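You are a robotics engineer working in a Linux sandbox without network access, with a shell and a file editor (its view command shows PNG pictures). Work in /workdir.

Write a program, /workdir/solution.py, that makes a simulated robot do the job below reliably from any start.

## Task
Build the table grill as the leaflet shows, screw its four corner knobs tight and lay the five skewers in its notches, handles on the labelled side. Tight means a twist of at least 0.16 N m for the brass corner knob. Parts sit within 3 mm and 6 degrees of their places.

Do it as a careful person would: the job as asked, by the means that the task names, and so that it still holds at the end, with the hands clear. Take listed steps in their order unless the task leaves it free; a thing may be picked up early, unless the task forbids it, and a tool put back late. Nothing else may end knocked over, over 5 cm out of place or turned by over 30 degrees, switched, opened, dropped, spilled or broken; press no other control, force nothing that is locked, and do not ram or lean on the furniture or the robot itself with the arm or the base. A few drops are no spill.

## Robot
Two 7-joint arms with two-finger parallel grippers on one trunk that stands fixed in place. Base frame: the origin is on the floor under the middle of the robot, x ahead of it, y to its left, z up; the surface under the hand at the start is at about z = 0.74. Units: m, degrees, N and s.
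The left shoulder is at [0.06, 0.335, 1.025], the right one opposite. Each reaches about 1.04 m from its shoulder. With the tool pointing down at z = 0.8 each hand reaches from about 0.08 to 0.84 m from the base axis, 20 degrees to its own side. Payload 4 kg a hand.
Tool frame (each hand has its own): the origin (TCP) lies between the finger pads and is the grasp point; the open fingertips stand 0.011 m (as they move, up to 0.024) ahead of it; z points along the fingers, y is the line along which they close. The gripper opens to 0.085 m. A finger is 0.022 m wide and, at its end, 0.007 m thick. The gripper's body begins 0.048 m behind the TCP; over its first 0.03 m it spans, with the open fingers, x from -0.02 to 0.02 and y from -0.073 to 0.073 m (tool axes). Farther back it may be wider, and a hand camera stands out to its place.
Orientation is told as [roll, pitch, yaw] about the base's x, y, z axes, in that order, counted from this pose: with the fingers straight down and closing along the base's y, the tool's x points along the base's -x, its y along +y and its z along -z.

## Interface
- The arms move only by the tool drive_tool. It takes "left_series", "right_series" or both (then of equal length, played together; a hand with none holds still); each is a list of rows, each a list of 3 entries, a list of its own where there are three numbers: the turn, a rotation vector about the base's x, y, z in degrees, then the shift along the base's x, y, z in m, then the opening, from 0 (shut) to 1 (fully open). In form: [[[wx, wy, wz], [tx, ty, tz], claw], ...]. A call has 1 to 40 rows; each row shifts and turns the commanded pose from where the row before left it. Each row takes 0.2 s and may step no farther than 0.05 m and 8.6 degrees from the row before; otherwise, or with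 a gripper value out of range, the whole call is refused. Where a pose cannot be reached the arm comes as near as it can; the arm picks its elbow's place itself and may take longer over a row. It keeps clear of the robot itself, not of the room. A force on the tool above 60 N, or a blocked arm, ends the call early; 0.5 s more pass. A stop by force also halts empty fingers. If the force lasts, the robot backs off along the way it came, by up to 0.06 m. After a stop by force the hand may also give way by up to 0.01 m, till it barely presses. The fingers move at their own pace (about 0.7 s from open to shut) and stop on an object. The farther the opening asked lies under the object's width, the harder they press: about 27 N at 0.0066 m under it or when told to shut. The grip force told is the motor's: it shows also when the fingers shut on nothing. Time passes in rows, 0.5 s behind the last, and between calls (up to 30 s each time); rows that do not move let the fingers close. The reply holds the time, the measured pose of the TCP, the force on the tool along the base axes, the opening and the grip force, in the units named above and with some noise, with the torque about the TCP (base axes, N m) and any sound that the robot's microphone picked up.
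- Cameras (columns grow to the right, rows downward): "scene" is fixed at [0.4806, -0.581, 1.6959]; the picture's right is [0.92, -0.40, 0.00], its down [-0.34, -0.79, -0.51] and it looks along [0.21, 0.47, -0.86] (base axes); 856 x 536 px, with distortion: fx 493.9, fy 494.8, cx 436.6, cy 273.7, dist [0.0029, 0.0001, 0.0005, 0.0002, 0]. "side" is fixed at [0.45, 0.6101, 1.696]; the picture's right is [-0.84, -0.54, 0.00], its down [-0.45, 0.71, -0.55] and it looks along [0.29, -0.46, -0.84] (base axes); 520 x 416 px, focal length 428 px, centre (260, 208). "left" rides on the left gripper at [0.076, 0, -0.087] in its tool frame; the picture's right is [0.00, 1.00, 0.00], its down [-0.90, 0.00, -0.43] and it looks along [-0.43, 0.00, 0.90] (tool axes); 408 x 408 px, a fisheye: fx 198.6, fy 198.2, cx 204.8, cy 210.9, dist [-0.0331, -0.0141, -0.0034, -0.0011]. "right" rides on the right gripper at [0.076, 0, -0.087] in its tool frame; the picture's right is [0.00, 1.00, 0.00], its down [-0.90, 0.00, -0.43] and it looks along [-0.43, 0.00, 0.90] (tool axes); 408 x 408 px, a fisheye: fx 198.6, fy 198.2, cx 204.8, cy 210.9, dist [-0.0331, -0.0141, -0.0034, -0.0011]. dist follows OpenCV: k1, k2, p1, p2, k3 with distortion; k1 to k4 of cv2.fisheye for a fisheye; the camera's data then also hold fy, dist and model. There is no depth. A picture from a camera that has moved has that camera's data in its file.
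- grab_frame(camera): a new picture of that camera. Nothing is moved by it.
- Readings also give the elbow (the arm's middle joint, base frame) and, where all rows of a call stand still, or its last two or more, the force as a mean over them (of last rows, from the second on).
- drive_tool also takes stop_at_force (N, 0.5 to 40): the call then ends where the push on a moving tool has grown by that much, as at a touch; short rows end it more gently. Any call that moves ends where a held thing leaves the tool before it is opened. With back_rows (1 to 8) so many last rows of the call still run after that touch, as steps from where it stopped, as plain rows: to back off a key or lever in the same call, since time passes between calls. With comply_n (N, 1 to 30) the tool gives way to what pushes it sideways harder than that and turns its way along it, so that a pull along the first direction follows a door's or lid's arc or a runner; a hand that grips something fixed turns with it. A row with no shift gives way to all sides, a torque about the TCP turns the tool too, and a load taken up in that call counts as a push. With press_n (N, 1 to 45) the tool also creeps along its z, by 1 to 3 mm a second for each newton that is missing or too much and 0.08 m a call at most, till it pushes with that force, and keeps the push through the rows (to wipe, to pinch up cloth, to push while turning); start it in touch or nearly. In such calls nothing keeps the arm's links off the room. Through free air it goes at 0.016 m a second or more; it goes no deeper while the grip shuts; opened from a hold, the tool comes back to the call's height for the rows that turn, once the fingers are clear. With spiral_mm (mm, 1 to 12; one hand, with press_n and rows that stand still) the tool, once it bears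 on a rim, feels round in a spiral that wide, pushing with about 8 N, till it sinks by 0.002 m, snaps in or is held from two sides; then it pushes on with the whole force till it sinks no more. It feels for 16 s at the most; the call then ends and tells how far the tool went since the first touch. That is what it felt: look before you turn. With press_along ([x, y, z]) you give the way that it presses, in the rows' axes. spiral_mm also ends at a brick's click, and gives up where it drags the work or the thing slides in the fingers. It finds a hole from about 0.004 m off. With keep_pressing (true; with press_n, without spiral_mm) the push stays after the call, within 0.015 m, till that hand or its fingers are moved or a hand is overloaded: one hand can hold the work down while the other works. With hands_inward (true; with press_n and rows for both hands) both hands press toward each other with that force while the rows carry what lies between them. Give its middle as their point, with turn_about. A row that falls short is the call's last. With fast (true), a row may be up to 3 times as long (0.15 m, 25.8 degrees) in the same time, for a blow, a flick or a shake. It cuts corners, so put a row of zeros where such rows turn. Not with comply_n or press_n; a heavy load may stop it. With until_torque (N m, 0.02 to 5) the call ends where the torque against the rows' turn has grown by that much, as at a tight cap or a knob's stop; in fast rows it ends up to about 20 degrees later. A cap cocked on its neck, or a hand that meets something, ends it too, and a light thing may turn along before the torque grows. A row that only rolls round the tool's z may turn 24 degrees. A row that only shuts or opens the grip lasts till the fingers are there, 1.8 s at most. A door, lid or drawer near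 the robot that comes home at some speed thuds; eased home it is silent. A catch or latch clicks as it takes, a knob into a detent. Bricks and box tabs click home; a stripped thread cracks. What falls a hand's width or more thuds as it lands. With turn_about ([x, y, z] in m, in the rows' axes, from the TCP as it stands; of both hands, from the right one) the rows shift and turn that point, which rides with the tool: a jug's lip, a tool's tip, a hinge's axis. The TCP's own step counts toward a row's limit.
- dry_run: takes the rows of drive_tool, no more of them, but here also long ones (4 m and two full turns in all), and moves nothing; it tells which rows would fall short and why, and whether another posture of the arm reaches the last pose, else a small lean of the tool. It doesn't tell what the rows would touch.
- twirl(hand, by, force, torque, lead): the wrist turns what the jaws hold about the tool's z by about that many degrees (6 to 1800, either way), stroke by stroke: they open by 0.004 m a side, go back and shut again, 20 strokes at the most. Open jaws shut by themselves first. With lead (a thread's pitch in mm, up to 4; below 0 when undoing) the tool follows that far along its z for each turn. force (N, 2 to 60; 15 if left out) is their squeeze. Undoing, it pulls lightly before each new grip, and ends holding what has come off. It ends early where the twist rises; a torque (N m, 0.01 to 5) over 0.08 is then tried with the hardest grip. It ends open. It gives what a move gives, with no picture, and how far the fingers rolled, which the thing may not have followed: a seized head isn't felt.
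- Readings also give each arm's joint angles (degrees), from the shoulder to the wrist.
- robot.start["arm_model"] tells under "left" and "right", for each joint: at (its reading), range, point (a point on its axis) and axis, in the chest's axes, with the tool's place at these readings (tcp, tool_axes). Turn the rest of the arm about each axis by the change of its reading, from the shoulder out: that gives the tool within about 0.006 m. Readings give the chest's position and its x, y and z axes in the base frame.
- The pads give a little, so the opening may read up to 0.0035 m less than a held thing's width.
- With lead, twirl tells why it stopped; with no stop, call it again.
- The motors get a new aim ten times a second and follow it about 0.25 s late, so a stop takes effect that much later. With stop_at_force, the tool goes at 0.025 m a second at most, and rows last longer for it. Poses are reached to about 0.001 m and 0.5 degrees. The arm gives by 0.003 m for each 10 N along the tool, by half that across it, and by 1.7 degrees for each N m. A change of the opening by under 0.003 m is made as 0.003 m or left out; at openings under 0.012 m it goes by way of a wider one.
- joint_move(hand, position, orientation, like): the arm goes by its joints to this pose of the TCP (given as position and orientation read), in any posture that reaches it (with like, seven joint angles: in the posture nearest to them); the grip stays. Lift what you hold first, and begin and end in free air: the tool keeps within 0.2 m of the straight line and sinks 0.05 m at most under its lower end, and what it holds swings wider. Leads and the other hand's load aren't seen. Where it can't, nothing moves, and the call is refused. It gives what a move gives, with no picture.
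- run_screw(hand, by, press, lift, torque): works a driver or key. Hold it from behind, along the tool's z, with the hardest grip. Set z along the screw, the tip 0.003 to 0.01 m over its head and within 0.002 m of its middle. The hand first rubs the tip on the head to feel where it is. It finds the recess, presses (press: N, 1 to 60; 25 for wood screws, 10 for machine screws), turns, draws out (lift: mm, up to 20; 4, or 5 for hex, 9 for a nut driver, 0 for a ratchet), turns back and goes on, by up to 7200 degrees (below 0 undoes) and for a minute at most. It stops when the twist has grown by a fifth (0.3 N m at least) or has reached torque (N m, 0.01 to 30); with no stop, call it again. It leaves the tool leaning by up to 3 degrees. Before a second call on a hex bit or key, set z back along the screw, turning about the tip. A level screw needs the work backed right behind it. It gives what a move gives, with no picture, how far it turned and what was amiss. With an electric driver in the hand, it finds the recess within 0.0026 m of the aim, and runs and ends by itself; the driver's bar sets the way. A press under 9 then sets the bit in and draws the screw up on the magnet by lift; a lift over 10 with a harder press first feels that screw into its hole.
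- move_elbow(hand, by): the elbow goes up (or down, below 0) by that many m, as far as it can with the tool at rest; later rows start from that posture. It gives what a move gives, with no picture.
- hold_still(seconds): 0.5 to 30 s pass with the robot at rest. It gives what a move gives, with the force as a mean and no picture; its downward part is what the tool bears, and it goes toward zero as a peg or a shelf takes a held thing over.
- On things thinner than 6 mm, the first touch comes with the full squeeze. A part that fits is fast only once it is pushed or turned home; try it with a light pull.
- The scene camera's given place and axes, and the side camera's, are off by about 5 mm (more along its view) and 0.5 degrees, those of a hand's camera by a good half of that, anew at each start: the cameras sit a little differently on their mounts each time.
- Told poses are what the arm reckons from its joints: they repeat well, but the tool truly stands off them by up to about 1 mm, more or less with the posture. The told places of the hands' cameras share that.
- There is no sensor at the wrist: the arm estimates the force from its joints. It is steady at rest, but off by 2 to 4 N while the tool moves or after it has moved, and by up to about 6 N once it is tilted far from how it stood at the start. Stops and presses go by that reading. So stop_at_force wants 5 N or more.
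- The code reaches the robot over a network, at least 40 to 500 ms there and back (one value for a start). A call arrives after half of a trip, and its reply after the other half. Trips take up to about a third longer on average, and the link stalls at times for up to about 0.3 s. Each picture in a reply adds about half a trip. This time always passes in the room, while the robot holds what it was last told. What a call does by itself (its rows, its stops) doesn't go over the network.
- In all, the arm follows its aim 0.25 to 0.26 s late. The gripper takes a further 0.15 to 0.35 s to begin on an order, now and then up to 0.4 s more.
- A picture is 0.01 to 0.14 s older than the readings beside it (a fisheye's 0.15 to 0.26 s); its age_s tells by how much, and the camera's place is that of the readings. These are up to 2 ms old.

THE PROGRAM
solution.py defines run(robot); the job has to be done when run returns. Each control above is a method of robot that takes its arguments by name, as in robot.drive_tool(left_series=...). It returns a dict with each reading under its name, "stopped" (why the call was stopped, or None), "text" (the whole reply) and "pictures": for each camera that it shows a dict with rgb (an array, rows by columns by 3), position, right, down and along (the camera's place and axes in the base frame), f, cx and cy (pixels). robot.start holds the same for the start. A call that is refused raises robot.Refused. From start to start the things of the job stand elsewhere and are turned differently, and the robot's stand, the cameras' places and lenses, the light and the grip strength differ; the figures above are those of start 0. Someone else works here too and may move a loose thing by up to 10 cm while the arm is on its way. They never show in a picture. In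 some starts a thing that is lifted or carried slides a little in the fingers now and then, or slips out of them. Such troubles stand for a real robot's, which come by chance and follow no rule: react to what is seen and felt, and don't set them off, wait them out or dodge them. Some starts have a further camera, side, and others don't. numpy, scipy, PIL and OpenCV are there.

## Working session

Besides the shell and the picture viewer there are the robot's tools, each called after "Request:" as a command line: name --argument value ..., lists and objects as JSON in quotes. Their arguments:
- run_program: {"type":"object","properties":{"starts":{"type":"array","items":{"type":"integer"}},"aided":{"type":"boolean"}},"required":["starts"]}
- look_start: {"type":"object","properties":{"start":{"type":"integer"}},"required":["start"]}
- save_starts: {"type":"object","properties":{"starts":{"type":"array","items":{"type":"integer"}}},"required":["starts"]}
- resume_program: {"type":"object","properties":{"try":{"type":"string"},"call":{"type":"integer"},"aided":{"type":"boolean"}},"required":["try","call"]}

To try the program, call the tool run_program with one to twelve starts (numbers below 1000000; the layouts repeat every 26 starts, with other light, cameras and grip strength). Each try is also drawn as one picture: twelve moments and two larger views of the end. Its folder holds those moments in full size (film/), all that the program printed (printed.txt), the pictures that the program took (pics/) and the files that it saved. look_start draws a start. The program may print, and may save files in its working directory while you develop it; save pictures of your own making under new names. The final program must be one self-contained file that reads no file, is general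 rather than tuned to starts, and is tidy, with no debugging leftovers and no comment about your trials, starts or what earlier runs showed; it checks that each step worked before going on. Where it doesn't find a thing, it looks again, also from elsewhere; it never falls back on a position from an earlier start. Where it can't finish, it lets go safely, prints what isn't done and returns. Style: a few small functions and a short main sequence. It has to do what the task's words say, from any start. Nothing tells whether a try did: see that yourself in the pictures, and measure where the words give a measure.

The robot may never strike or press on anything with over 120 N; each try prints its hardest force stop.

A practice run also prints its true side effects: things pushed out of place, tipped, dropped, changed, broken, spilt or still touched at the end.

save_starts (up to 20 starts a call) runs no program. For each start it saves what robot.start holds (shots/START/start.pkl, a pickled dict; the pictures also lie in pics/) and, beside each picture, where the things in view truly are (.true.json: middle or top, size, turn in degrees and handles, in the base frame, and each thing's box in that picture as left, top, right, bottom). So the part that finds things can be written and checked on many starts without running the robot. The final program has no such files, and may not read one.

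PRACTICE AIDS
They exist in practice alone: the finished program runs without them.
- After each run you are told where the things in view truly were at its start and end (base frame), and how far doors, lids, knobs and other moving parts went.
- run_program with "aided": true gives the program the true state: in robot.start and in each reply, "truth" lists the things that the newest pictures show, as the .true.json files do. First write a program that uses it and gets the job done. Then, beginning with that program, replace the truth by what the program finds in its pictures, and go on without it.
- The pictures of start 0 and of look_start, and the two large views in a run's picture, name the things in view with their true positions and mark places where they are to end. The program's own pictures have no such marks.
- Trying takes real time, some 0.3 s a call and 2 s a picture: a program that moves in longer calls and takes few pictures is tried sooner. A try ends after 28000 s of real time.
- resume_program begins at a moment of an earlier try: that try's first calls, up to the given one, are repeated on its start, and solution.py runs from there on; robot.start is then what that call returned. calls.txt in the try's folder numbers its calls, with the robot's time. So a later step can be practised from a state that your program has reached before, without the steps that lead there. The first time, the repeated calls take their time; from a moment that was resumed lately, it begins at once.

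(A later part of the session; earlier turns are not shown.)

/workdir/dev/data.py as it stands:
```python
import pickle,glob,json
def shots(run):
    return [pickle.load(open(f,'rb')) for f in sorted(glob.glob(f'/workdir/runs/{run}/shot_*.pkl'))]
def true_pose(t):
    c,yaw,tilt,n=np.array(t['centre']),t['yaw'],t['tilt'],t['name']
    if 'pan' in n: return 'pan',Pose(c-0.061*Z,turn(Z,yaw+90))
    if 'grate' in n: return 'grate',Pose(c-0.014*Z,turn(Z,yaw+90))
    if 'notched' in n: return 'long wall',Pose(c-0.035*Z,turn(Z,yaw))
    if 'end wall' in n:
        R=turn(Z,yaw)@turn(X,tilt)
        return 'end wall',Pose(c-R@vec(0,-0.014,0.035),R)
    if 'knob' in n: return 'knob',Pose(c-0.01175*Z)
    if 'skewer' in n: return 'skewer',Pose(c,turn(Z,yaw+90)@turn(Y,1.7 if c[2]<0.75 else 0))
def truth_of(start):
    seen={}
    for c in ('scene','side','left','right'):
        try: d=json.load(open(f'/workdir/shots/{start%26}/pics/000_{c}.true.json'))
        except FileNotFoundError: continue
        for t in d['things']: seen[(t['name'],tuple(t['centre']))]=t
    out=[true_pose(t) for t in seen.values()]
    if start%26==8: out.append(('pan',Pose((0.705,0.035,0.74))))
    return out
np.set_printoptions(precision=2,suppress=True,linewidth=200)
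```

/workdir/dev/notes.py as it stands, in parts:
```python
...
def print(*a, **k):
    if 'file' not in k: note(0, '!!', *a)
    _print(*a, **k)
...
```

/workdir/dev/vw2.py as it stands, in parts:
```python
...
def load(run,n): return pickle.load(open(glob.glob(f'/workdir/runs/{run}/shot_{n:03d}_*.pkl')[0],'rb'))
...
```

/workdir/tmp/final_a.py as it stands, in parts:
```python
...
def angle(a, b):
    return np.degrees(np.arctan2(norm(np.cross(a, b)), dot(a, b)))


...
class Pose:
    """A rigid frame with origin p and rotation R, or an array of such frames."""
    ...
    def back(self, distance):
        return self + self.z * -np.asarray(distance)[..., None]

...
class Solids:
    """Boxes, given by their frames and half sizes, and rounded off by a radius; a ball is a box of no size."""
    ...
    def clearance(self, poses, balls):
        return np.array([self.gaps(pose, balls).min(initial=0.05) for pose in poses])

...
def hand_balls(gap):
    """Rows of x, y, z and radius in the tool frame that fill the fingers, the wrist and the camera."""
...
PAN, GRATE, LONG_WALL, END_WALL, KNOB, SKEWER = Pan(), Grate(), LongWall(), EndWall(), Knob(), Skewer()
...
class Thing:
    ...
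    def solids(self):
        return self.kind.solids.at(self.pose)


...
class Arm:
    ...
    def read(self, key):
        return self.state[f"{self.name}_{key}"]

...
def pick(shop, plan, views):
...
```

View /workdir/runs/030_start102/film.png

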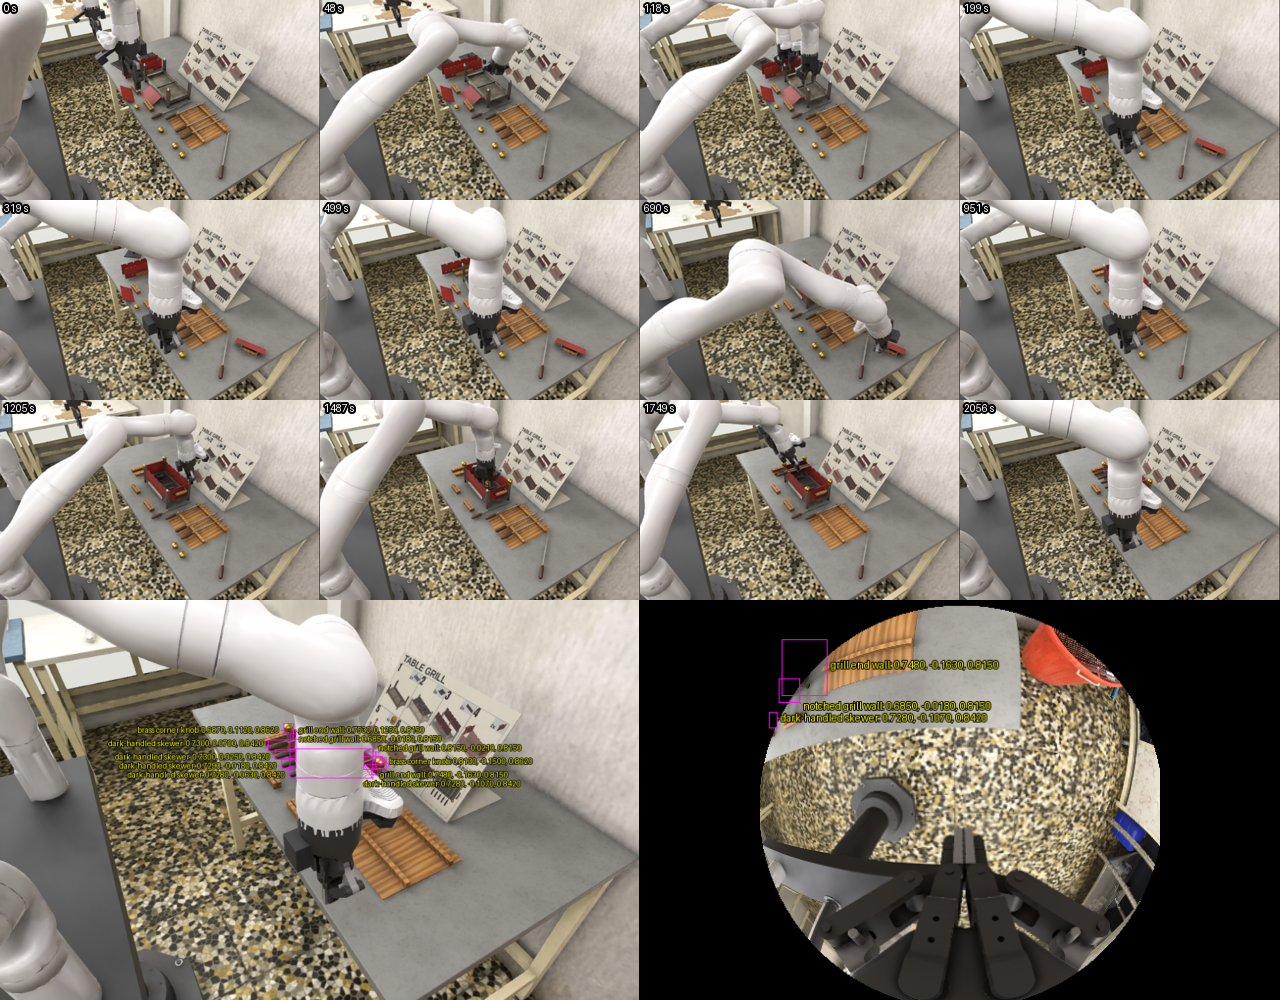

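```bash
cd /workdir; ls runs/030_start102; grep -i twirl runs/030_start102/calls.txt | cut -c1-330; for d in runs/030_*; do echo $d $(grep -c -i "twirl" $d/calls.txt) $(grep -i "twirl" $d/calls.txt | grep -c rose); done
```

```text
calls.txt
film
film.png
pics
printed.txt
solution.py
471 1021.3 s twirl
541 1251.7 s twirl
605 1446.9 s twirl
670 1642.5 s twirl
runs/030_start100 4 0
runs/030_start101 4 0
runs/030_start102 4 0
runs/030_start103 4 0
runs/030_start104 4 0
runs/030_start108 4 0
runs/030_start109 4 0
runs/030_start112 4 0
runs/030_start113 4 0
runs/030_start116 4 0
runs/030_start117 4 0
runs/030_start121 4 0
```

```bash
cd /workdir; cat dev/x29.py; cat dev/notes.py; for s in 78 91; do echo == $s; grep -n -i "drop" runs/029_start$s/log.txt | head; done
```

```text
EX = dict(rng=None, carries=collections.Counter(), plan={}, due=None, push=None)
def undone(shop, old=undone):
    if EX['rng'] is None:
        seed = int(shop.arms[0].robot.start['pictures']['left']['rgb'].astype(np.int64).sum())
        rng = EX['rng'] = np.random.default_rng(seed)
        EX['plan'] = {k: 1 + rng.integers(len(k.seats)) for k in PARTS}
        EX['push'] = (1, 3, 4, 5, 99, 99, 99, 99, 99, 99)[rng.integers(10)]
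        note(0, 'STAGE', {k.name: int(v) for k, v in EX['plan'].items()}, EX['push'])
    if shop.arms[0].state['time'] > 4200:
        print('TIME LIMIT', list(old(shop))); return {}
    return old(shop)
def carry(shop, things, seat, aside=False, old=carry):
    if len(shop.grill) == EX['push'] and not aside:
        EX['push'] = None
        before = shop.pan.pose
        goals = [before.nudged(vec(x, y, 0, 0, 0, a)) for x, y, a in ((45, 25, 6), (45, -25, -6), (40, 0, 0), (-35, 15, 4), (0, 30, 0), (0, -30, 0))]
        goals = [g for g in goals if not blockers(shop, g)]
        if goals:
            slide_pan(shop, goals[0])
            note(0, 'STAGED PUSH', before.twist_to(shop.pan.pose))
            for arm in shop.arms: shop.park(arm)
            shop.place_pan(before)
    return old(shop, things, seat, aside)
def pick(shop, plan, views, old=pick):
    EX['due'] = None
    old(shop, plan, views)
    kind = plan.thing.kind
    EX['carries'][kind] += 1
    if EX['carries'][kind] == EX['plan'][kind]:
        EX['due'] = int(EX['rng'].integers(4, 22))
def drive(self, rows, old=Arm.drive, **options):
    if self.load is not None and EX['due'] is not None and self.opening == 0:
        if len(rows) > EX['due'] or options:
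            n, thing, EX['due'] = 0 if options else EX['due'], self.load, None
            self.opening = min(self.gap + 0.012, OPEN)
            old(self, rows[:n] + [[r[0], r[1], self.opening / OPEN] for r in rows[n:n + 2]])
            thing.pose, self.load = self.pose @ self.hold.inv(), None
            note(0, 'STAGED DROP', thing.kind.name, n, (thing.middle * 1000).round())
            self.open_to(0)
            raise Slip(thing)
        EX['due'] -= len(rows)
    return old(self, rows, **options)
Arm.drive = drive


import pickle, time
np.set_printoptions(precision=1, suppress=True, linewidth=200)
DEV = dict(n=0, shop=None, log=None)
def start_notes(shop):
    DEV['shop'] = shop; DEV['log'] = open('log.txt', 'w')
def note(level, *a):
    if DEV['shop'] is None: return
    line = '%4.0f c%3.0f p%d ' % (DEV['shop'].arms[0].state['time'], time.process_time(), DEV['n']) + '  ' * level + ' '.join(map(str, a))
    print(line, file=DEV['log'], flush=True)
_print = print
def print(*a, **k):
    if 'file' not in k: note(0, '!!', *a)
    _print(*a, **k)
def keep_picture(shop, arm, picture):
    DEV['n'] += 1
    st = {k: v for k, v in arm.state.items() if k not in ('pictures', 'arm_model')}
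    pic = dict(picture); pic['rgb'] = cv2.imencode('.png', picture['rgb'])[1]
    d = dict(arm=arm.name, pic=pic, state=st, others=shop.other(arm).body,
             arms={a.name: (a.eye.p, a.eye.R, a.bias, a.white) for a in shop.arms},
             things=[(t.kind.name, np.array(t.pose.p), np.array(t.pose.R), t.seat is not None, t is arm.load) for t in shop.things])
    pickle.dump(d, open('p%03d.pkl' % DEV['n'], 'wb'))
    DEV.setdefault('truth', []).insert(0, st.get('truth') or [])
TRUE = {'pan': ('pan', (0, 0, 0.061), 90), 'grate': ('grate', (0, 0, 0.014), 90), 'long wall': ('notched', (0, 0, 0.035), 0),
        'end wall': ('end wall', (0, -0.014, 0.035), 0), 'knob': ('knob', (0, 0, 0.01175), None), 'skewer': ('skewer', (0, 0, 0), 90)}
def judge(shop, thing, tag, level=1):
    key, centre, dyaw = TRUE[thing.kind.name]; c = thing.pose @ vec(*centre); text = ''
    lists = DEV.get('truth', [])[:40 if tag == 'found' else 2]
    near = [t for l in lists for t in l if key in t['name']]
    if near:
        t = min(near, key=lambda t: round(norm(t['centre'] - c), 2 + (tag == 'found')) if tag == 'found' else norm(t['centre'] - c) > 0.02)
        if norm(t['centre'] - c) > 0.02: t = min(near, key=lambda t: norm(t['centre'] - c))
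        yaw = np.degrees(np.arctan2(thing.pose.x[1], thing.pose.x[0]))
        text = 'err %s yaw %.1f tilt %.1f/%.1f' % ((c - t['centre']) * 1000, 0 if dyaw is None else (yaw - t['yaw'] - dyaw + 90) % 180 - 90, angle(thing.pose.z, Z), t['tilt'])
    note(level, tag, thing.kind.name, (c * 1000).round(), text)
KEYS = {0: [0.4419, 0.1268, 1.0612], 1: [0.4462, 0.1102, 1.0862], 2: [0.5416, 0.0495, 1.0967], 3: [0.5029, 0.2048, 1.0571], 4: [0.495, 0.2255, 1.0127], 5: [0.4924, 0.2299, 1.0405], 6: [0.5216, 0.1518, 1.0177], 7: [0.5286, 0.1261, 1.0177], 8: [0.4113, 0.2056, 1.0898], 9: [0.4223, 0.181, 1.1117], 10: [0.4531, 0.0794, 1.0262], 11: [0.4995, 0.2139, 1.0402], 12: [0.5112, 0.1847, 1.033], 13: [0.4725, 0.2691, 1.0501], 14: [0.4883, 0.2399, 1.0089], 15: [0.4676, 0.2768, 1.0192], 16: [0.4636, 0.2835, 1.1047], 17: [0.4733, 0.2674, 1.0507], 18: [0.4199, 0.1867, 1.0712], 19: [0.4407, 0.1301, 1.0624], 20: [0.4416, 0.1284, 1.0755], 21: [0.4907, 0.2334, 1.0686], 22: [0.4777, 0.26, 1.056], 23: [0.4461, 0.1105, 1.1121], 24: [0.3246, 0.5567, 1.0609], 25: [0.4935, 0.2263, 1.0649]}

def knob_truth(arm):
    if not arm.state.get("truth"): return None
    r = arm.robot.grab_frame(camera=arm.name)
    return [(t['centre'], t['yaw']) for t in r.get('truth', []) if 'knob' in t['name'] and norm(t['centre'] - arm.pose.p) < 0.04 or 'pan' in t['name']]
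== 78
82: 142 c104 p23 STAGED DROP grate 4 [628. 384. 928.]
197: 411 c151 p55 STAGED DROP long wall 1 [670. 297. 921.]
== 91
111: 212 c105 p30 STAGED DROP grate 9 [869. 491. 775.]
203: 447 c141 p60 STAGED DROP long wall 2 [669. 297. 958.]
```

```bash
cd /workdir; sed -n 190,262p runs/029_start78/log.txt | grep -v "travel\|merits" | cut -c1-170; echo; sed -n 198,262p runs/029_start91/log.txt | grep -v "travel\|merits" | cut -c1-170; grep -n "STAGED DROP long" runs/029_*/log.txt
```

```text
 391 c149 p54 plan long wall left 0.2 True [670. 297. 778.] lean 0 slant 0 
 397 c151 p55   refined 1.04 1.03 long wall [670. 297. 778.] 
 407 c151 p55   gap 0.0022 short [ 0.4 -0.3  0.5  0.1 -0.1 -0.2]
 411 c151 p55   heard thud drive_tool
 411 c151 p55 STAGED DROP long wall 1 [670. 297. 921.]
 413 c151 p55 !! While fitting long wall 2: the long wall has slipped from the hand.
 421 c154 p58     long wall 1.18 1.04 1.04 -0.07
 421 c156 p58   found long wall [669. 360. 741.] 
 421 c157 p58     shut in? end wall 0.0
 421 c157 p58     shut in? end wall 0.2
 421 c157 p58     shut in? skewer 2.6
 421 c164 p58 plan long wall left 47.5 False [669. 360. 741.] lean 90 slant 0 [558. 597. 741.]
 441 c166 p60   refined 1.18 1.12 long wall [669. 360. 741.] 
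 441 c172 p60 plan long wall left 47.6 False [669. 360. 741.] lean 90 slant 0 [690. 596. 741.]
 451 c174 p61   refined 1.22 1.25 long wall [669. 360. 741.] 
 460 c174 p61 !! While fitting long wall 2: the fingers met something on the way to the long wall.
 462 c175 p61     shut in? end wall 0.0
 462 c175 p61     shut in? end wall 0.2
 462 c175 p61     shut in? skewer 2.6
 462 c181 p61 plan long wall left 47.3 False [669. 360. 741.] lean 90 slant 0 [558. 597. 741.]
 477 c183 p63   refined 1.20 1.17 long wall [669. 360. 741.] 
 477 c189 p63 plan long wall left 47.8 False [669. 360. 741.] lean 90 slant 0 [558. 597. 741.]
 488 c192 p64   refined 1.23 1.31 long wall [669. 360. 741.] 
 496 c192 p64 !! While fitting long wall 2: the fingers met something on the way to the long wall.
 499 c192 p64     shut in? end wall 0.0
 499 c192 p64     shut in? end wall 0.2
 499 c192 p64     shut in? skewer 2.6
 499 c198 p64 plan long wall left 48.4 False [669. 360. 741.] lean 90 slant 0 [563. 597. 741.]
 512 c200 p66   refined 1.20 1.16 long wall [669. 360. 741.] 
 512 c207 p66 plan long wall left 48.1 False [669. 360. 741.] lean 90 slant 0 [709. 596. 741.]
 524 c209 p67   refined 1.24 1.32 long wall [669. 360. 741.] 
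 533 c209 p67 !! While fitting long wall 2: the fingers met something on the way to the long wall.
 535 c210 p67     shut in? end wall 0.0
 535 c210 p67     shut in? end wall 0.2
 535 c210 p67     shut in? skewer 2.6
 535 c217 p67 plan long wall left 48.4 False [669. 360. 741.] lean 90 slant 0 [563. 597. 741.]
 550 c219 p69   refined 1.10 1.04 long wall [669. 360. 741.] 
 550 c225 p69 plan long wall left 48.8 False [669. 360. 741.] lean 90 slant 0 [669. 596. 741.]
 560 c227 p70   refined 1.18 1.29 long wall [669. 360. 741.] 
 569 c227 p70 !! While fitting long wall 2: the fingers met something on the way to the long wall.
 571 c227 p70     shut in? end wall 0.0
 571 c227 p70     shut in? end wall 0.2
 571 c227 p70     shut in? skewer 2.6
 571 c233 p70 plan long wall left 48.9 False [669. 360. 741.] lean 90 slant 0 [558. 597. 741.]

 432 c141 p60   refined 1.02 1.17 long wall [669. 297. 778.] 
 442 c141 p60   gap 0.0021 short [ 0.5  0.4  0.5  0.3 -0.4  0.1]
 447 c141 p60   heard thud drive_tool
 447 c141 p60 STAGED DROP long wall 2 [669. 297. 958.]
 448 c141 p60 !! While fitting long wall 2: the long wall has slipped from the hand.
 457 c144 p63     long wall 0.93 0.66 0.65 -0.05
 457 c145 p63   found long wall [671. 338. 753.] 
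 457 c145 p63     shut in? end wall 0.0
 457 c146 p63     shut in? end wall 0.3
 457 c146 p63     shut in? skewer 3.0
 457 c151 p63 plan long wall left 48.0 False [671. 338. 753.] lean 90 slant 0 [555. 598. 741.]
 473 c153 p65   refined 1.13 1.07 long wall [671. 338. 752.] 
 473 c159 p65 plan long wall left 48.3 False [671. 338. 752.] lean 90 slant 0 [555. 598. 741.]
 484 c161 p66   refined 1.15 1.28 long wall [671. 338. 752.] 
 494 c161 p66   gap 0.0689 short [-0.4 -0.4 -0.3 -0.1  0.1  0.1]
 496 c161 p66 !! While fitting long wall 2: the long wall has slipped from the hand.
 506 c164 p69     long wall 0.95 0.76 0.68 0.01
 506 c166 p69   found long wall [670. 340. 752.] 
 506 c166 p69     shut in? end wall 0.0
 506 c166 p69     shut in? end wall 0.3
 506 c166 p69     shut in? skewer 3.0
 506 c173 p69 plan long wall left 47.9 False [670. 340. 752.] lean 90 slant 0 [556. 598. 741.]
 524 c174 p71   refined 1.16 1.17 long wall [670. 340. 752.] 
 524 c181 p71 plan long wall left 48.5 False [670. 340. 752.] lean 90 slant 0 [633. 598. 741.]
 536 c183 p72   refined 1.21 1.31 long wall [670. 340. 752.] 
 546 c183 p72 stuck left stopped in row 1 (left hand): the held thing left the tool; the commanded pose is now the measured one [0.6704, 0.3476, 0.7687] [16.2, 0.1, 179.0
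 546 c183 p72 !! While fitting long wall 2: the left arm stopped short: stopped in row 1 (left hand): the held thing left the tool; the commanded pose is now the measured
 548 c184 p72     shut in? end wall 0.0
 548 c184 p72     shut in? end wall 0.3
 548 c184 p72     shut in? skewer 3.0
 548 c190 p72 plan long wall left 49.1 False [670. 340. 752.] lean 90 slant 0 [708. 598. 741.]
 562 c192 p74   refined 1.16 1.16 long wall [671. 344. 741.] 
 562 c192 p74 !! While fitting long wall 2: there is no way to move the long wall.
 571 c195 p77     long wall 1.14 1.04 0.58 -0.00
 571 c197 p77   found long wall [671. 345. 741.] 
 571 c197 p77     shut in? end wall 0.0
 571 c197 p77     shut in? end wall 0.3
 571 c197 p77     shut in? skewer 3.0
runs/029_start76/log.txt:260: 563 c187 p79 STAGED DROP long wall 11 [680.  78. 924.]
runs/029_start78/log.txt:197: 411 c151 p55 STAGED DROP long wall 1 [670. 297. 921.]
runs/029_start79/log.txt:180: 356 c136 p48 STAGED DROP long wall 11 [ 514.   65. 1075.]
runs/029_start80/log.txt:204: 394 c160 p62 STAGED DROP long wall 12 [ 546.   41. 1076.]
runs/029_start83/log.txt:153: 304 c128 p41 STAGED DROP long wall 4 [658. 230. 964.]
runs/029_start86/log.txt:310: 660 c180 p89 STAGED DROP long wall 11 [662. 130. 924.]
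runs/029_start89/log.txt:444:1181 c248 p210 STAGED DROP long wall 7 [668. 247. 809.]
runs/029_start91/log.txt:203: 447 c141 p60 STAGED DROP long wall 2 [669. 297. 958.]
runs/029_start93/log.txt:172: 443 c146 p48 STAGED DROP long wall 7 [669. 346. 809.]
runs/029_start96/log.txt:174: 356 c141 p45 STAGED DROP long wall 12 [ 526.   68. 1076.]
```

```bash
cd /workdir; cat > tmp/show4.py <<'E'
import pickle, cv2, numpy as np, sys
ims=[]
for a in sys.argv[1:]:
    r,n=a.split(':')
    d=pickle.load(open(f'runs/{r}/p{int(n):03d}.pkl','rb'))
    im=cv2.imdecode(d['pic']['rgb'],1)[...,::-1].copy()
    cv2.putText(im,a,(5,15),0,0.45,(0,255,255),1)
    ims.append(im)
while len(ims)%3: ims.append(0*ims[0])
cv2.imwrite('tmp/show.png',np.vstack([np.hstack(ims[i:i+3]) for i in range(0,len(ims),3)]))
E
sed -n 153,185p runs/029_start83/log.txt | grep -v "travel\|merits\|shut in" | cut -c1-150; grep -n "STAGED DROP end" runs/029_start86/log.txt;  python3 tmp/show4.py 029_start78:60 029_start78:61 029_start91:65 029_start83:43 029_start83:45 029_start83:46
```

```text
 304 c128 p41 STAGED DROP long wall 4 [658. 230. 964.]
 306 c128 p41 !! While fitting long wall 1: the long wall has slipped from the hand.
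 314 c130 p44     long wall 0.96 0.91 0.81 -0.04 -0.08
 314 c131 p44   found long wall [678. 273. 744.] 
 314 c133 p44 plan long wall left 7.3 True [670. 296. 777.] lean 44 slant 0 
 326 c134 p46   refined 0.75 0.80 long wall [669. 297. 778.] 
 326 c135 p46 plan long wall left 7.4 True [669. 297. 778.] lean 44 slant 0 
 332 c137 p47   refined 0.71 0.69 long wall [668. 297. 778.] 
 340 c137 p47 !! While fitting long wall 1: the fingers met something on the way to the long wall.
 343 c139 p47 plan long wall left 7.9 True [668. 297. 778.] lean 44 slant 0 
 354 c141 p49   refined 0.76 0.79 long wall [669. 297. 779.] 
 354 c142 p49 plan long wall left 8.1 True [669. 297. 779.] lean 44 slant 0 
 361 c144 p50   refined 0.75 0.79 long wall [669. 297. 778.] 
330: 708 c192 p95 STAGED DROP end wall 9 [567. 193. 909.]
```

View /workdir/tmp/show.png

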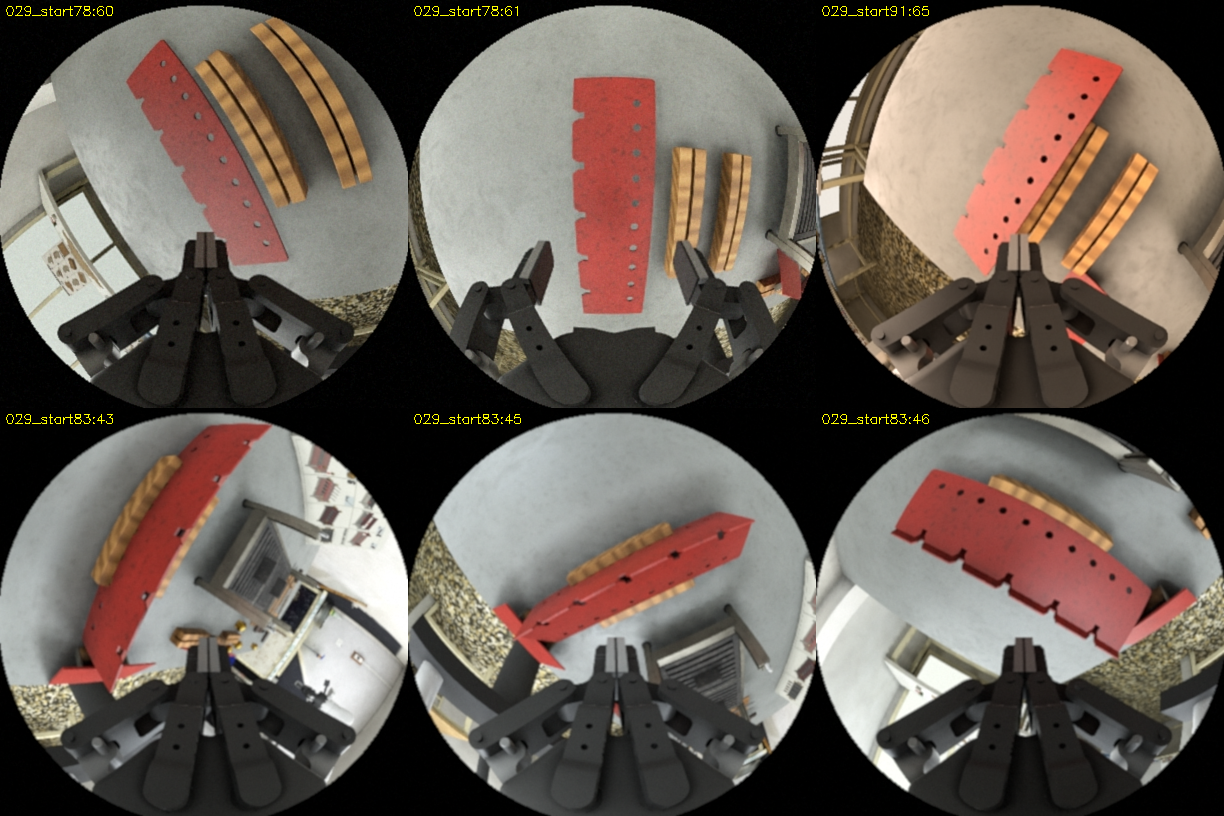

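```bash
cd /workdir; sed -n 330,385p runs/029_start86/log.txt | grep -v "travel\|merits\|shut in" | cut -c1-150; echo; sed -n 260,300p runs/029_start76/log.txt | grep -v "travel\|merits\|shut in" | cut -c1-150; grep -h -A4 "STAGED DROP end" runs/029_*/log.txt | grep "found\|STAGED" | cut -c1-100
```

```text
 708 c192 p95 STAGED DROP end wall 9 [567. 193. 909.]
 709 c192 p95 !! While fitting long wall 2: the end wall has slipped from the hand.
 717 c194 p98     end wall 0.87 0.87 0.40 0.01 -0.55
 717 c195 p98   found end wall [562. 363. 738.] 
 717 c197 p98 plan end wall left 2.4 False [553. 115. 779.] lean 0 slant 0 [580. 496. 741.]
 728 c198 p100   refined 0.93 0.71 end wall [540. 114. 778.] 
 728 c200 p100 plan end wall left 2.7 False [554. 114. 778.] lean 15 slant 0 [677. 499. 741.]
 735 c200 p100   elbow left [0.238, 0.0042, 1.2229]
 738 c202 p101   refined 1.02 1.28 end wall [540. 114. 779.] 
 746 c202 p101   gap 0.0021 short [ 0.9  0.1  0.4  0.1 -0.1 -0.1]
 755 c202 p101   elbow left [0.202, 0.7219, 1.0821]
 763 c211 p101 plan long wall right 44.8 False [605. 132. 769.] lean 90 slant 0 [513. 211. 741.]
 782 c213 p103   refined 1.16 1.20 long wall [606. 132. 768.] 
 782 c223 p103 plan long wall right 45.1 False [606. 132. 768.] lean 90 slant 0 [513. 215. 741.]
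 796 c225 p104   refined 1.20 1.27 long wall [606. 132. 768.] 
 806 c225 p104 stuck right stopped in row 1 (right hand): the held thing left the tool; the commanded pose is now the measured one [0.6023, 0.1326, 0.
 806 c225 p104 !! While fitting long wall 2: the right arm stopped short: stopped in row 1 (right hand): the held thing left the tool; the commanded p
 808 c225 p104 stuck right stopped in row 3 (right hand): the held thing left the tool; the commanded pose is now the measured one [0.6, 0.1309, 0.820
 808 c225 p104 !! While fitting long wall 2: the right arm stopped short: stopped in row 3 (right hand): the held thing left the tool; the commanded p
 808 c233 p104 plan long wall left 45.8 False [606. 132. 768.] lean 90 slant 0 [515.  48. 741.]
 826 c235 p106   refined 1.18 1.25 long wall [604. 135. 768.] 
 826 c243 p106 plan long wall left 46.0 False [604. 135. 768.] lean 90 slant 0 [515.  49. 741.]
 840 c245 p107   refined 1.15 1.11 long wall [604. 135. 768.] 
 849 c245 p107   gap 0.07 short [ 0.1  0.6  0.9 -0.3  0.1 -0.2]
 859 c246 p107 plan long wall left 3.1 True [480.  49. 743.] lean 15 slant 58 
 865 c248 p109   refined 0.99 0.86 long wall [480.  49. 741.] 
 865 c248 p109 plan long wall right 3.4 True [480.  49. 741.] lean 15 slant 58 

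 563 c187 p79 STAGED DROP long wall 11 [680.  78. 924.]
 564 c187 p79 !! While fitting long wall 2: the long wall has slipped from the hand.
 574 c190 p82     long wall 1.12 1.11 1.00 0.12
 574 c192 p82   found long wall [643.  61. 775.] 
 574 c199 p82 plan long wall left 45.9 False [643.  61. 775.] lean 90 slant 0 [569. 237. 741.]
 589 c200 p84   refined 1.11 1.02 long wall [642.  62. 774.] 
 589 c207 p84 plan long wall right 46.8 False [642.  62. 774.] lean 90 slant 0 [569. 238. 741.]
 605 c209 p85   refined 1.04 0.96 long wall [643.  63. 774.] 
 614 c209 p85   gap 0.0699 short [-0.1 -0.   0.3 -0.1  0.2  0.1]
 624 c210 p85 plan long wall right 3.7 True [534. 238. 742.] lean 15 slant 58 
 630 c212 p87   refined 1.09 1.19 long wall [534. 238. 740.] 
 630 c212 p87 plan long wall right 3.9 True [534. 238. 740.] lean 15 slant 58 
 634 c214 p88   refined 1.07 1.19 long wall [535. 238. 740.] 
 642 c214 p88   gap 0.0177 short [-0.3 -0.4 -0.1 -0.2  0.2  0.1]
 654 c215 p90     pan 0.63 pan [725. -16. 801.] 
 654 c216 p90   slid [-0.9  0.  -1.6 -0.1  0.6 -0.3] 1.03
 654 c216 p90   held long wall [661.  -5. 911.] 
 654 c216 p90   line up 0.097 [-0.3 -0.  -1.3  0.1  0.6  0.1]
 661 c216 p92     pan 0.63 pan [725. -16. 801.] 
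 661 c217 p92   slid [ 0.2  0.2 -0.3 -0.2  0.3 -0.2] 1.00
 661 c217 p92   held long wall [661.  -6. 891.] 
 774 c229 p110 STAGED DROP end wall 10 [627. -73. 926.]
 691 c210 p108 STAGED DROP end wall 12 [677.  56. 917.]
 708 c192 p95 STAGED DROP end wall 9 [567. 193. 909.]
1519 c292 p259 STAGED DROP end wall 11 [665. 104. 920.]
 684 c179 p78 STAGED DROP end wall 6 [534. 264. 797.]
```

```bash
cd /workdir; grep -n "end wall" runs/029_start86/log.txt | sed -n '14,400p' | grep -v "merits\|shut in" | grep "plan\|!!\|refined" | sed -n 4,34p | cut -c1-160
```

```text
326: 694 c192 p95   refined 1.30 1.36 end wall [553. -50. 761.] 
331: 709 c192 p95 !! While fitting long wall 2: the end wall has slipped from the hand.
338: 717 c197 p98 plan end wall left 2.4 False [553. 115. 779.] lean 0 slant 0 [580. 496. 741.]
342: 728 c198 p100   refined 0.93 0.71 end wall [540. 114. 778.] 
343: 728 c200 p100 plan end wall left 2.7 False [554. 114. 778.] lean 15 slant 0 [677. 499. 741.]
347: 738 c202 p101   refined 1.02 1.28 end wall [540. 114. 779.] 
427: 983 c263 p127 plan end wall left 6.0 False [667. 527. 759.] lean 0 slant 15 [569. 525. 741.]
432: 996 c265 p129   refined 1.19 0.97 end wall [665. 533. 747.] 
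433: 996 c267 p129 plan end wall left 6.0 False [667. 526. 759.] lean 0 slant 15 [576. 492. 741.]
436:1002 c269 p130   refined 1.18 1.26 end wall [664. 533. 747.] 
440:1021 c270 p130 plan end wall left 3.8 True [554. 511. 759.] lean 30 slant 51 
444:1028 c271 p132   refined 1.29 1.27 end wall [547. 516. 747.] 
445:1028 c271 p132 plan end wall left 3.7 True [553. 511. 759.] lean 30 slant 51 
448:1034 c273 p133   refined 1.31 1.35 end wall [548. 516. 747.] 
473:1100 c282 p144   refined 1.05 1.09 end wall [ 702. -108.  817.] 
476:1100 c282 p144 !! While fitting end wall 2: there is no way to move the end wall.
484:1112 c288 p147 plan end wall left 13.5 False [564. 362. 742.] lean 90 slant 0 [515.  13. 741.]
488:1124 c290 p149   refined 1.16 1.06 end wall [565. 363. 755.] 
489:1124 c292 p149 plan end wall left 13.6 False [565. 363. 741.] lean 90 slant 0 [515.  14. 741.]
492:1132 c294 p150   refined 1.20 1.25 end wall [565. 363. 755.] 
496:1152 c294 p150 plan end wall left 5.2 True [480.  14. 742.] lean 0 slant 60 
500:1157 c296 p152   refined 1.16 1.05 end wall [481.  15. 755.] 
501:1157 c296 p152 plan end wall left 5.7 True [481.  15. 741.] lean 0 slant 60 
504:1160 c297 p153   refined 1.20 1.26 end wall [481.  15. 755.] 
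505:1167 c297 p153 !! While fitting end wall 2: the fingers met something on the way to the end wall.
507:1169 c298 p153 plan end wall left 6.8 True [481.  15. 741.] lean 0 slant 60 
511:1175 c299 p155   refined 1.04 0.93 end wall [481.  15. 755.] 
512:1175 c302 p155 plan end wall left 6.3 False [481.  15. 741.] lean 15 slant 58 [569. 433. 741.]
515:1182 c303 p156   refined 1.10 1.20 end wall [481.  15. 755.] 
516:1189 c304 p156 !! While fitting end wall 2: the fingers met something on the way to the end wall.
518:1191 c306 p156 plan end wall left 6.0 False [481.  15. 741.] lean 15 slant 58 [704. 377. 741.]
```

```bash
cd /workdir; python3 tmp/show4.py 029_start86:151 029_start86:152 029_start86:153 029_start86:155 029_start86:156 029_start86:109; sed -n 385,395p runs/029_start86/log.txt | cut -c1-150; python3 - <<'E'
import pickle, numpy as np
d=pickle.load(open('/workdir/runs/029_start86/p153.pkl','rb'))
np.set_printoptions(precision=3,suppress=True)
for t in d['things']:
    if t[0] in('bench','pan','end wall'): print(t[0],t[1],t[2].round(2).tolist())
print({k:v for k,v in d['state'].items() if 'left' in k})
E
```

```text
 865 c248 p109 plan long wall right 3.4 True [480.  49. 741.] lean 15 slant 58 
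 865 c248 p109     travel left 1 0 0.013
 871 c248 p109     travel right 1 0 0.010
 874 c249 p110     merits long wall 0 1.01 0.98 0.47 0.55 1.01
 874 c250 p110   refined 1.01 1.13 long wall [480.  49. 741.] 
 883 c250 p110   gap 0.0175 short [ 0.3 -0.7 -0.1 -0.5 -0.   0.1]
 886 c250 p110     travel right 1 1 0.000
 893 c250 p110     travel left 1 0 0.020
 900 c251 p112     pan 0.64 pan [723.  36. 801.] 
 900 c251 p112   slid [ 0.2 -0.5 -1.3  0.3 -0.7 -0.2] 1.25
 900 c251 p112   held long wall [657.  46. 911.] 
pan [0.706 0.036 0.74 ] [[1.0, 0.03, 0.0], [-0.03, 1.0, 0.0], [0.0, 0.0, 1.0]]
bench [0.702 0.035 0.74 ] [[1.0, -0.01, 0.0], [0.01, 1.0, 0.0], [0.0, 0.0, 1.0]]
end wall [ 0.702 -0.094  0.78 ] [[1.0, 0.03, 0.0], [-0.03, 1.0, 0.0], [0.0, 0.0, 1.0]]
end wall [0.516 0.015 0.741] [[-0.0, 0.0, -1.0], [1.0, -0.0, -0.0], [-0.0, -1.0, -0.0]]
{'left_position': [0.4239, 0.0157, 0.8033], 'left_orientation': [-29.8, 0.1, 90.1], 'left_force': [0.9, -1.9, -0.4], 'left_ft_torque': [0.26, 0.29, 0.12], 'left_finger_gap': 0.0399, 'left_grip_force': 0.0, 'left_joint angles': [53.9, 37.2, -2.9, 119.5, 79.1, 26.6, -39.8], 'left_elbow': [0.2139, 0.128, 1.3601], "left joints allow a turn about the tool's z of": [220.0, -270.0], 'left_mean force': [-0.59, 0.01, 3.19], 'stopped in row 3 (left hand)': "the force on the tool changed by as much as was asked; the commanded pose now lies on the row's line, as far along as the tool got", 'stopped in row 2 (left hand)': "the force on the tool changed by as much as was asked; the commanded pose now lies on the row's line, as far along as the tool got", 'left hand out of reach, approached as far as the arm can': 'row 1', 'stopped in row 6 (left hand)': "the force on the tool changed by as much as was asked; the commanded pose now lies on the row's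 line, as far along as the tool got"}
```

View /workdir/tmp/show.png

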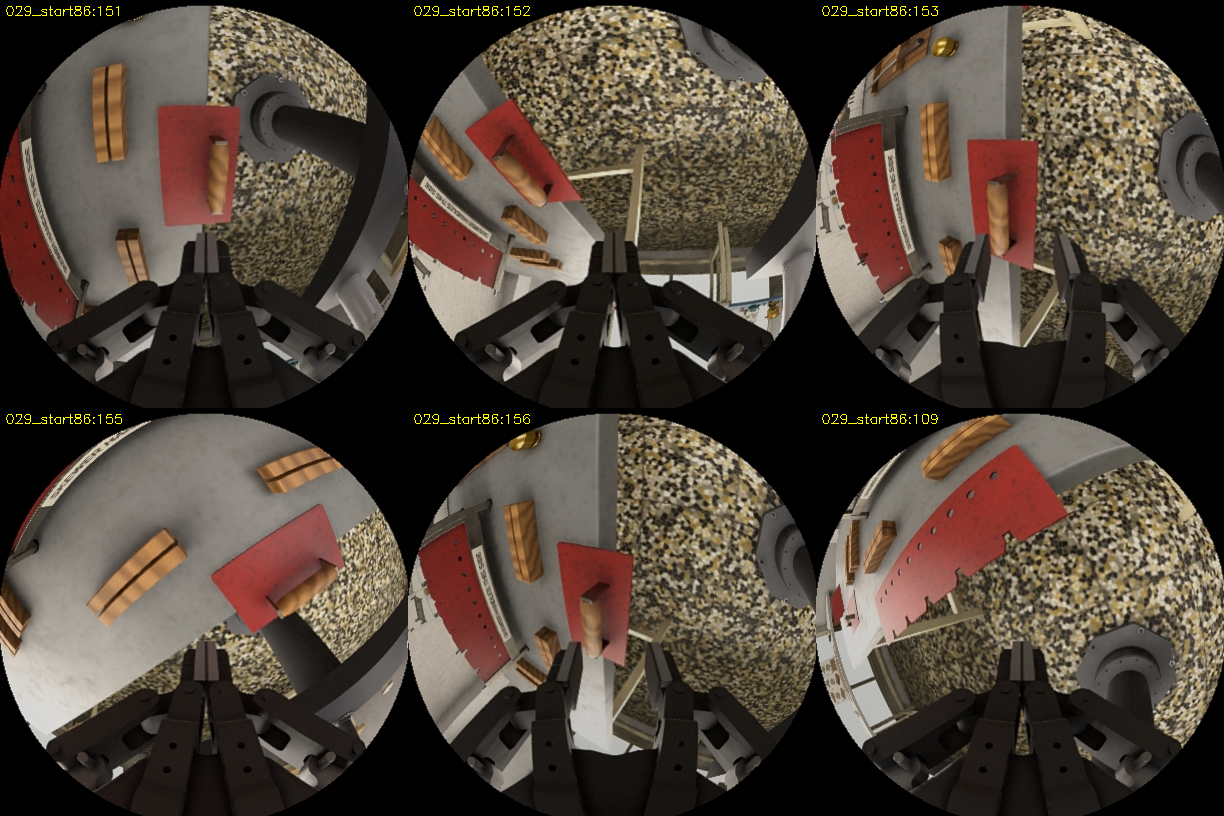

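```bash
cd /workdir; cat > tmp/w1.py <<'E'
exec(open('/workdir/tmp/final_a.py').read())
k=END_WALL
handle=k.solids[1:]
cyl=Solids(Pose([(0,-0.022,0.048)]),np.array([[0.034,0,0]]),0.007)
for g in k.grasps:
    if abs(g.hold.p[0])<0.002 and angle(g.hold.z,-Z)<1 and g.hold.y[1]>0:
        s=np.degrees(np.arctan2(g.pick.z[1],-g.pick.z[2]))
        way=[g.pick.back(d) for d in np.linspace(0,0.035,8)]
        print('slant %.0f open %.3f'%(s,g.opening),'box %.1f'%(1000*handle.clearance(way,hand_balls(g.opening)).min()),'cyl %.1f'%(1000*cyl.clearance(way,hand_balls(g.opening)).min()),'plate %.1f'%(1000*k.solids[:1].clearance(way,hand_balls(g.opening)).min()))
print(len(k.grasps),len(LONG_WALL.grasps))
E
python3 tmp/w1.py; sed -n 1,60p dev/fake.py
```

```text
slant -60 open 0.040 box 12.2 cyl 17.8 plate 5.0
slant -45 open 0.030 box 8.2 cyl 12.9 plate 6.0
slant -30 open 0.024 box 8.1 cyl 8.6 plate 7.0
slant -15 open 0.020 box 4.1 cyl 5.3 plate 7.2
slant 0 open 0.016 box 1.6 cyl 3.8 plate 7.0
slant 20 open 0.021 box -0.8 cyl 0.4 plate 7.0
slant 40 open 0.028 box -4.6 cyl -3.6 plate 6.5
slant 60 open 0.040 box -5.6 cyl -4.9 plate 5.0
372 230
"""Kinematic stand-in for the robot: tests planning and flow on the true layouts."""
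import sys; sys.path.insert(0,'/workdir/dev')
from pk import *
import pk
exec(open('/workdir/dev/data.py').read())
import json,traceback
class Fake:
    class Refused(Exception): pass
    def __init__(s,start,truth):
        s.start={k:v for k,v in pickle.load(open(f'/workdir/shots/{start%26}/start.pkl','rb')).items() if k not in('pictures','arm_model','truth')}
        s.state=dict(s.start); s.start['chest position']=s.state['chest position']=np.array(s.start['chest position'])
        s.arms={n:Arm(s,s.state,n) for n in('left','right')}; s.true=truth; s.held={}; s.hits={}; s.turn=collections.Counter(); s.hook=None
        for a in s.arms.values(): s.put(a,a.pose)
    def put(s,a,pose):
        n=a.name; s.state[n+'_position']=np.array(pose.p); s.state[n+'_orientation']=Rotation.from_matrix(pose.R@turn(Y,180)).as_euler('xyz',degrees=True)
        reach,bend,roll,twist,_=a.posture(pose); s.state[n+'_joint angles']=[0,0,0,0,0,0,a.side*float(twist)]
        way=unit(pose.back(WRIST).p-a.shoulder); hinge=unit(np.cross(Z+0.2*a.side*Y,way)); L=min(reach,0.734); ah=(UPPER_ARM**2-FOREARM**2+L*L)/(2*L)
        s.state[n+'_elbow']=a.shoulder+ah*way+np.sqrt(max(UPPER_ARM**2-ah*ah,0))*np.cross(way,hinge)
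        if n in s.held:
            t,h=s.held[n]; new=pose@h.inv()
            if t.kind is PAN:
                if n=='left':
                    step=levelled(new)@t.pose.inv()
                    for o in s.true:
                        if o is t or o.seat: o.pose=step@o.pose
            elif not t.seat: t.pose=new
        return reach,bend
    def check(s,a):
        mine=s.held.get(a.name,(None,))[0]; pose=a.pose; balls=hand_balls(round(a.gap,3))
        for t in s.true:
            if t is mine or (mine is not None and mine.kind is PAN and t.seat): continue
            g=t.solids.gaps(pose,balls).min(initial=1)
            if g<-0.0025 and not(t.kind is KNOB and norm(t.middle-pose.p)<0.02): s.hit('hand',a,t,g)
            if mine is not None and not mine.seat and t.kind is not BENCH and not(mine.kind is KNOB and t.kind is PAN):
                g=t.solids.gaps(mine.pose,mine.kind.hull).min(initial=1)
                if g<-0.0046: s.hit(mine.kind.name,a,t,g)
        o=s.arms['right' if a.name=='left' else 'left']; g=Solids.of_balls(o.body).gaps(Pose(),a.body).min(initial=1)
        if g<0.0: s.hit('arm',a,Thing(PAN,Pose()),g)
    def hit(s,what,a,t,g):
        k=(what,a.name,t.kind.name,int(s.state['time']//30)*30); s.hits[k]=min(s.hits.get(k,0),round(float(g)*1000,1)); note(1,'HIT',k,'%.1f'%(g*1000),(a.pose.p*1000).round(),(t.middle*1000).round(),[f.name for f in traceback.extract_stack() if f.filename[-11:-9] in('g_',) or 'g_skills' in f.filename][-3:])
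    def grip(s,a,opening):
        n=a.name
        if opening>0:
            if n in s.held: s.release(s.held.pop(n)[0])
            s.state[n+'_finger_gap']=opening; return
        if n in s.held or a.gap==0: return
        s.state[n+'_finger_gap']=0.0
        for t in s.true:
            if t.kind is PAN:
                if min(norm(t.pose.inv()@a.pose.p-(-0.0618,y,0.108)) for y in(-.127,.127))<0.004: s.held[n]=(t,t.pose.inv()@a.pose); s.state[n+'_finger_gap']=0.0156
            elif t.kind in PARTS and norm(t.middle-a.pose.p)<0.2:
                tw=((t.pose@t.kind.same)[:,None]@t.kind.picks); tw=Pose.join([tw]).twist_to(a.pose)
                d=norm(tw*((1,1,1,.3,.3,.3) if not(t.kind is KNOB and t.seat) else (1,1,.3,0,0,0))); i,g=divmod(d.argmin(),len(t.kind.grasps))
                if d.min()<6:
                    gr=t.kind.grasps[g]; s.state[n+'_finger_gap']=gr.width
                    if not(t.kind is KNOB and t.seat): t.seat=None; s.held[n]=(t,t.kind.same[i]@gr.hold)
                    else: s.held[n]=(t,Pose())
                    return
    def release(s,t):
        pan=[o for o in s.true if o.kind is PAN][0]
```

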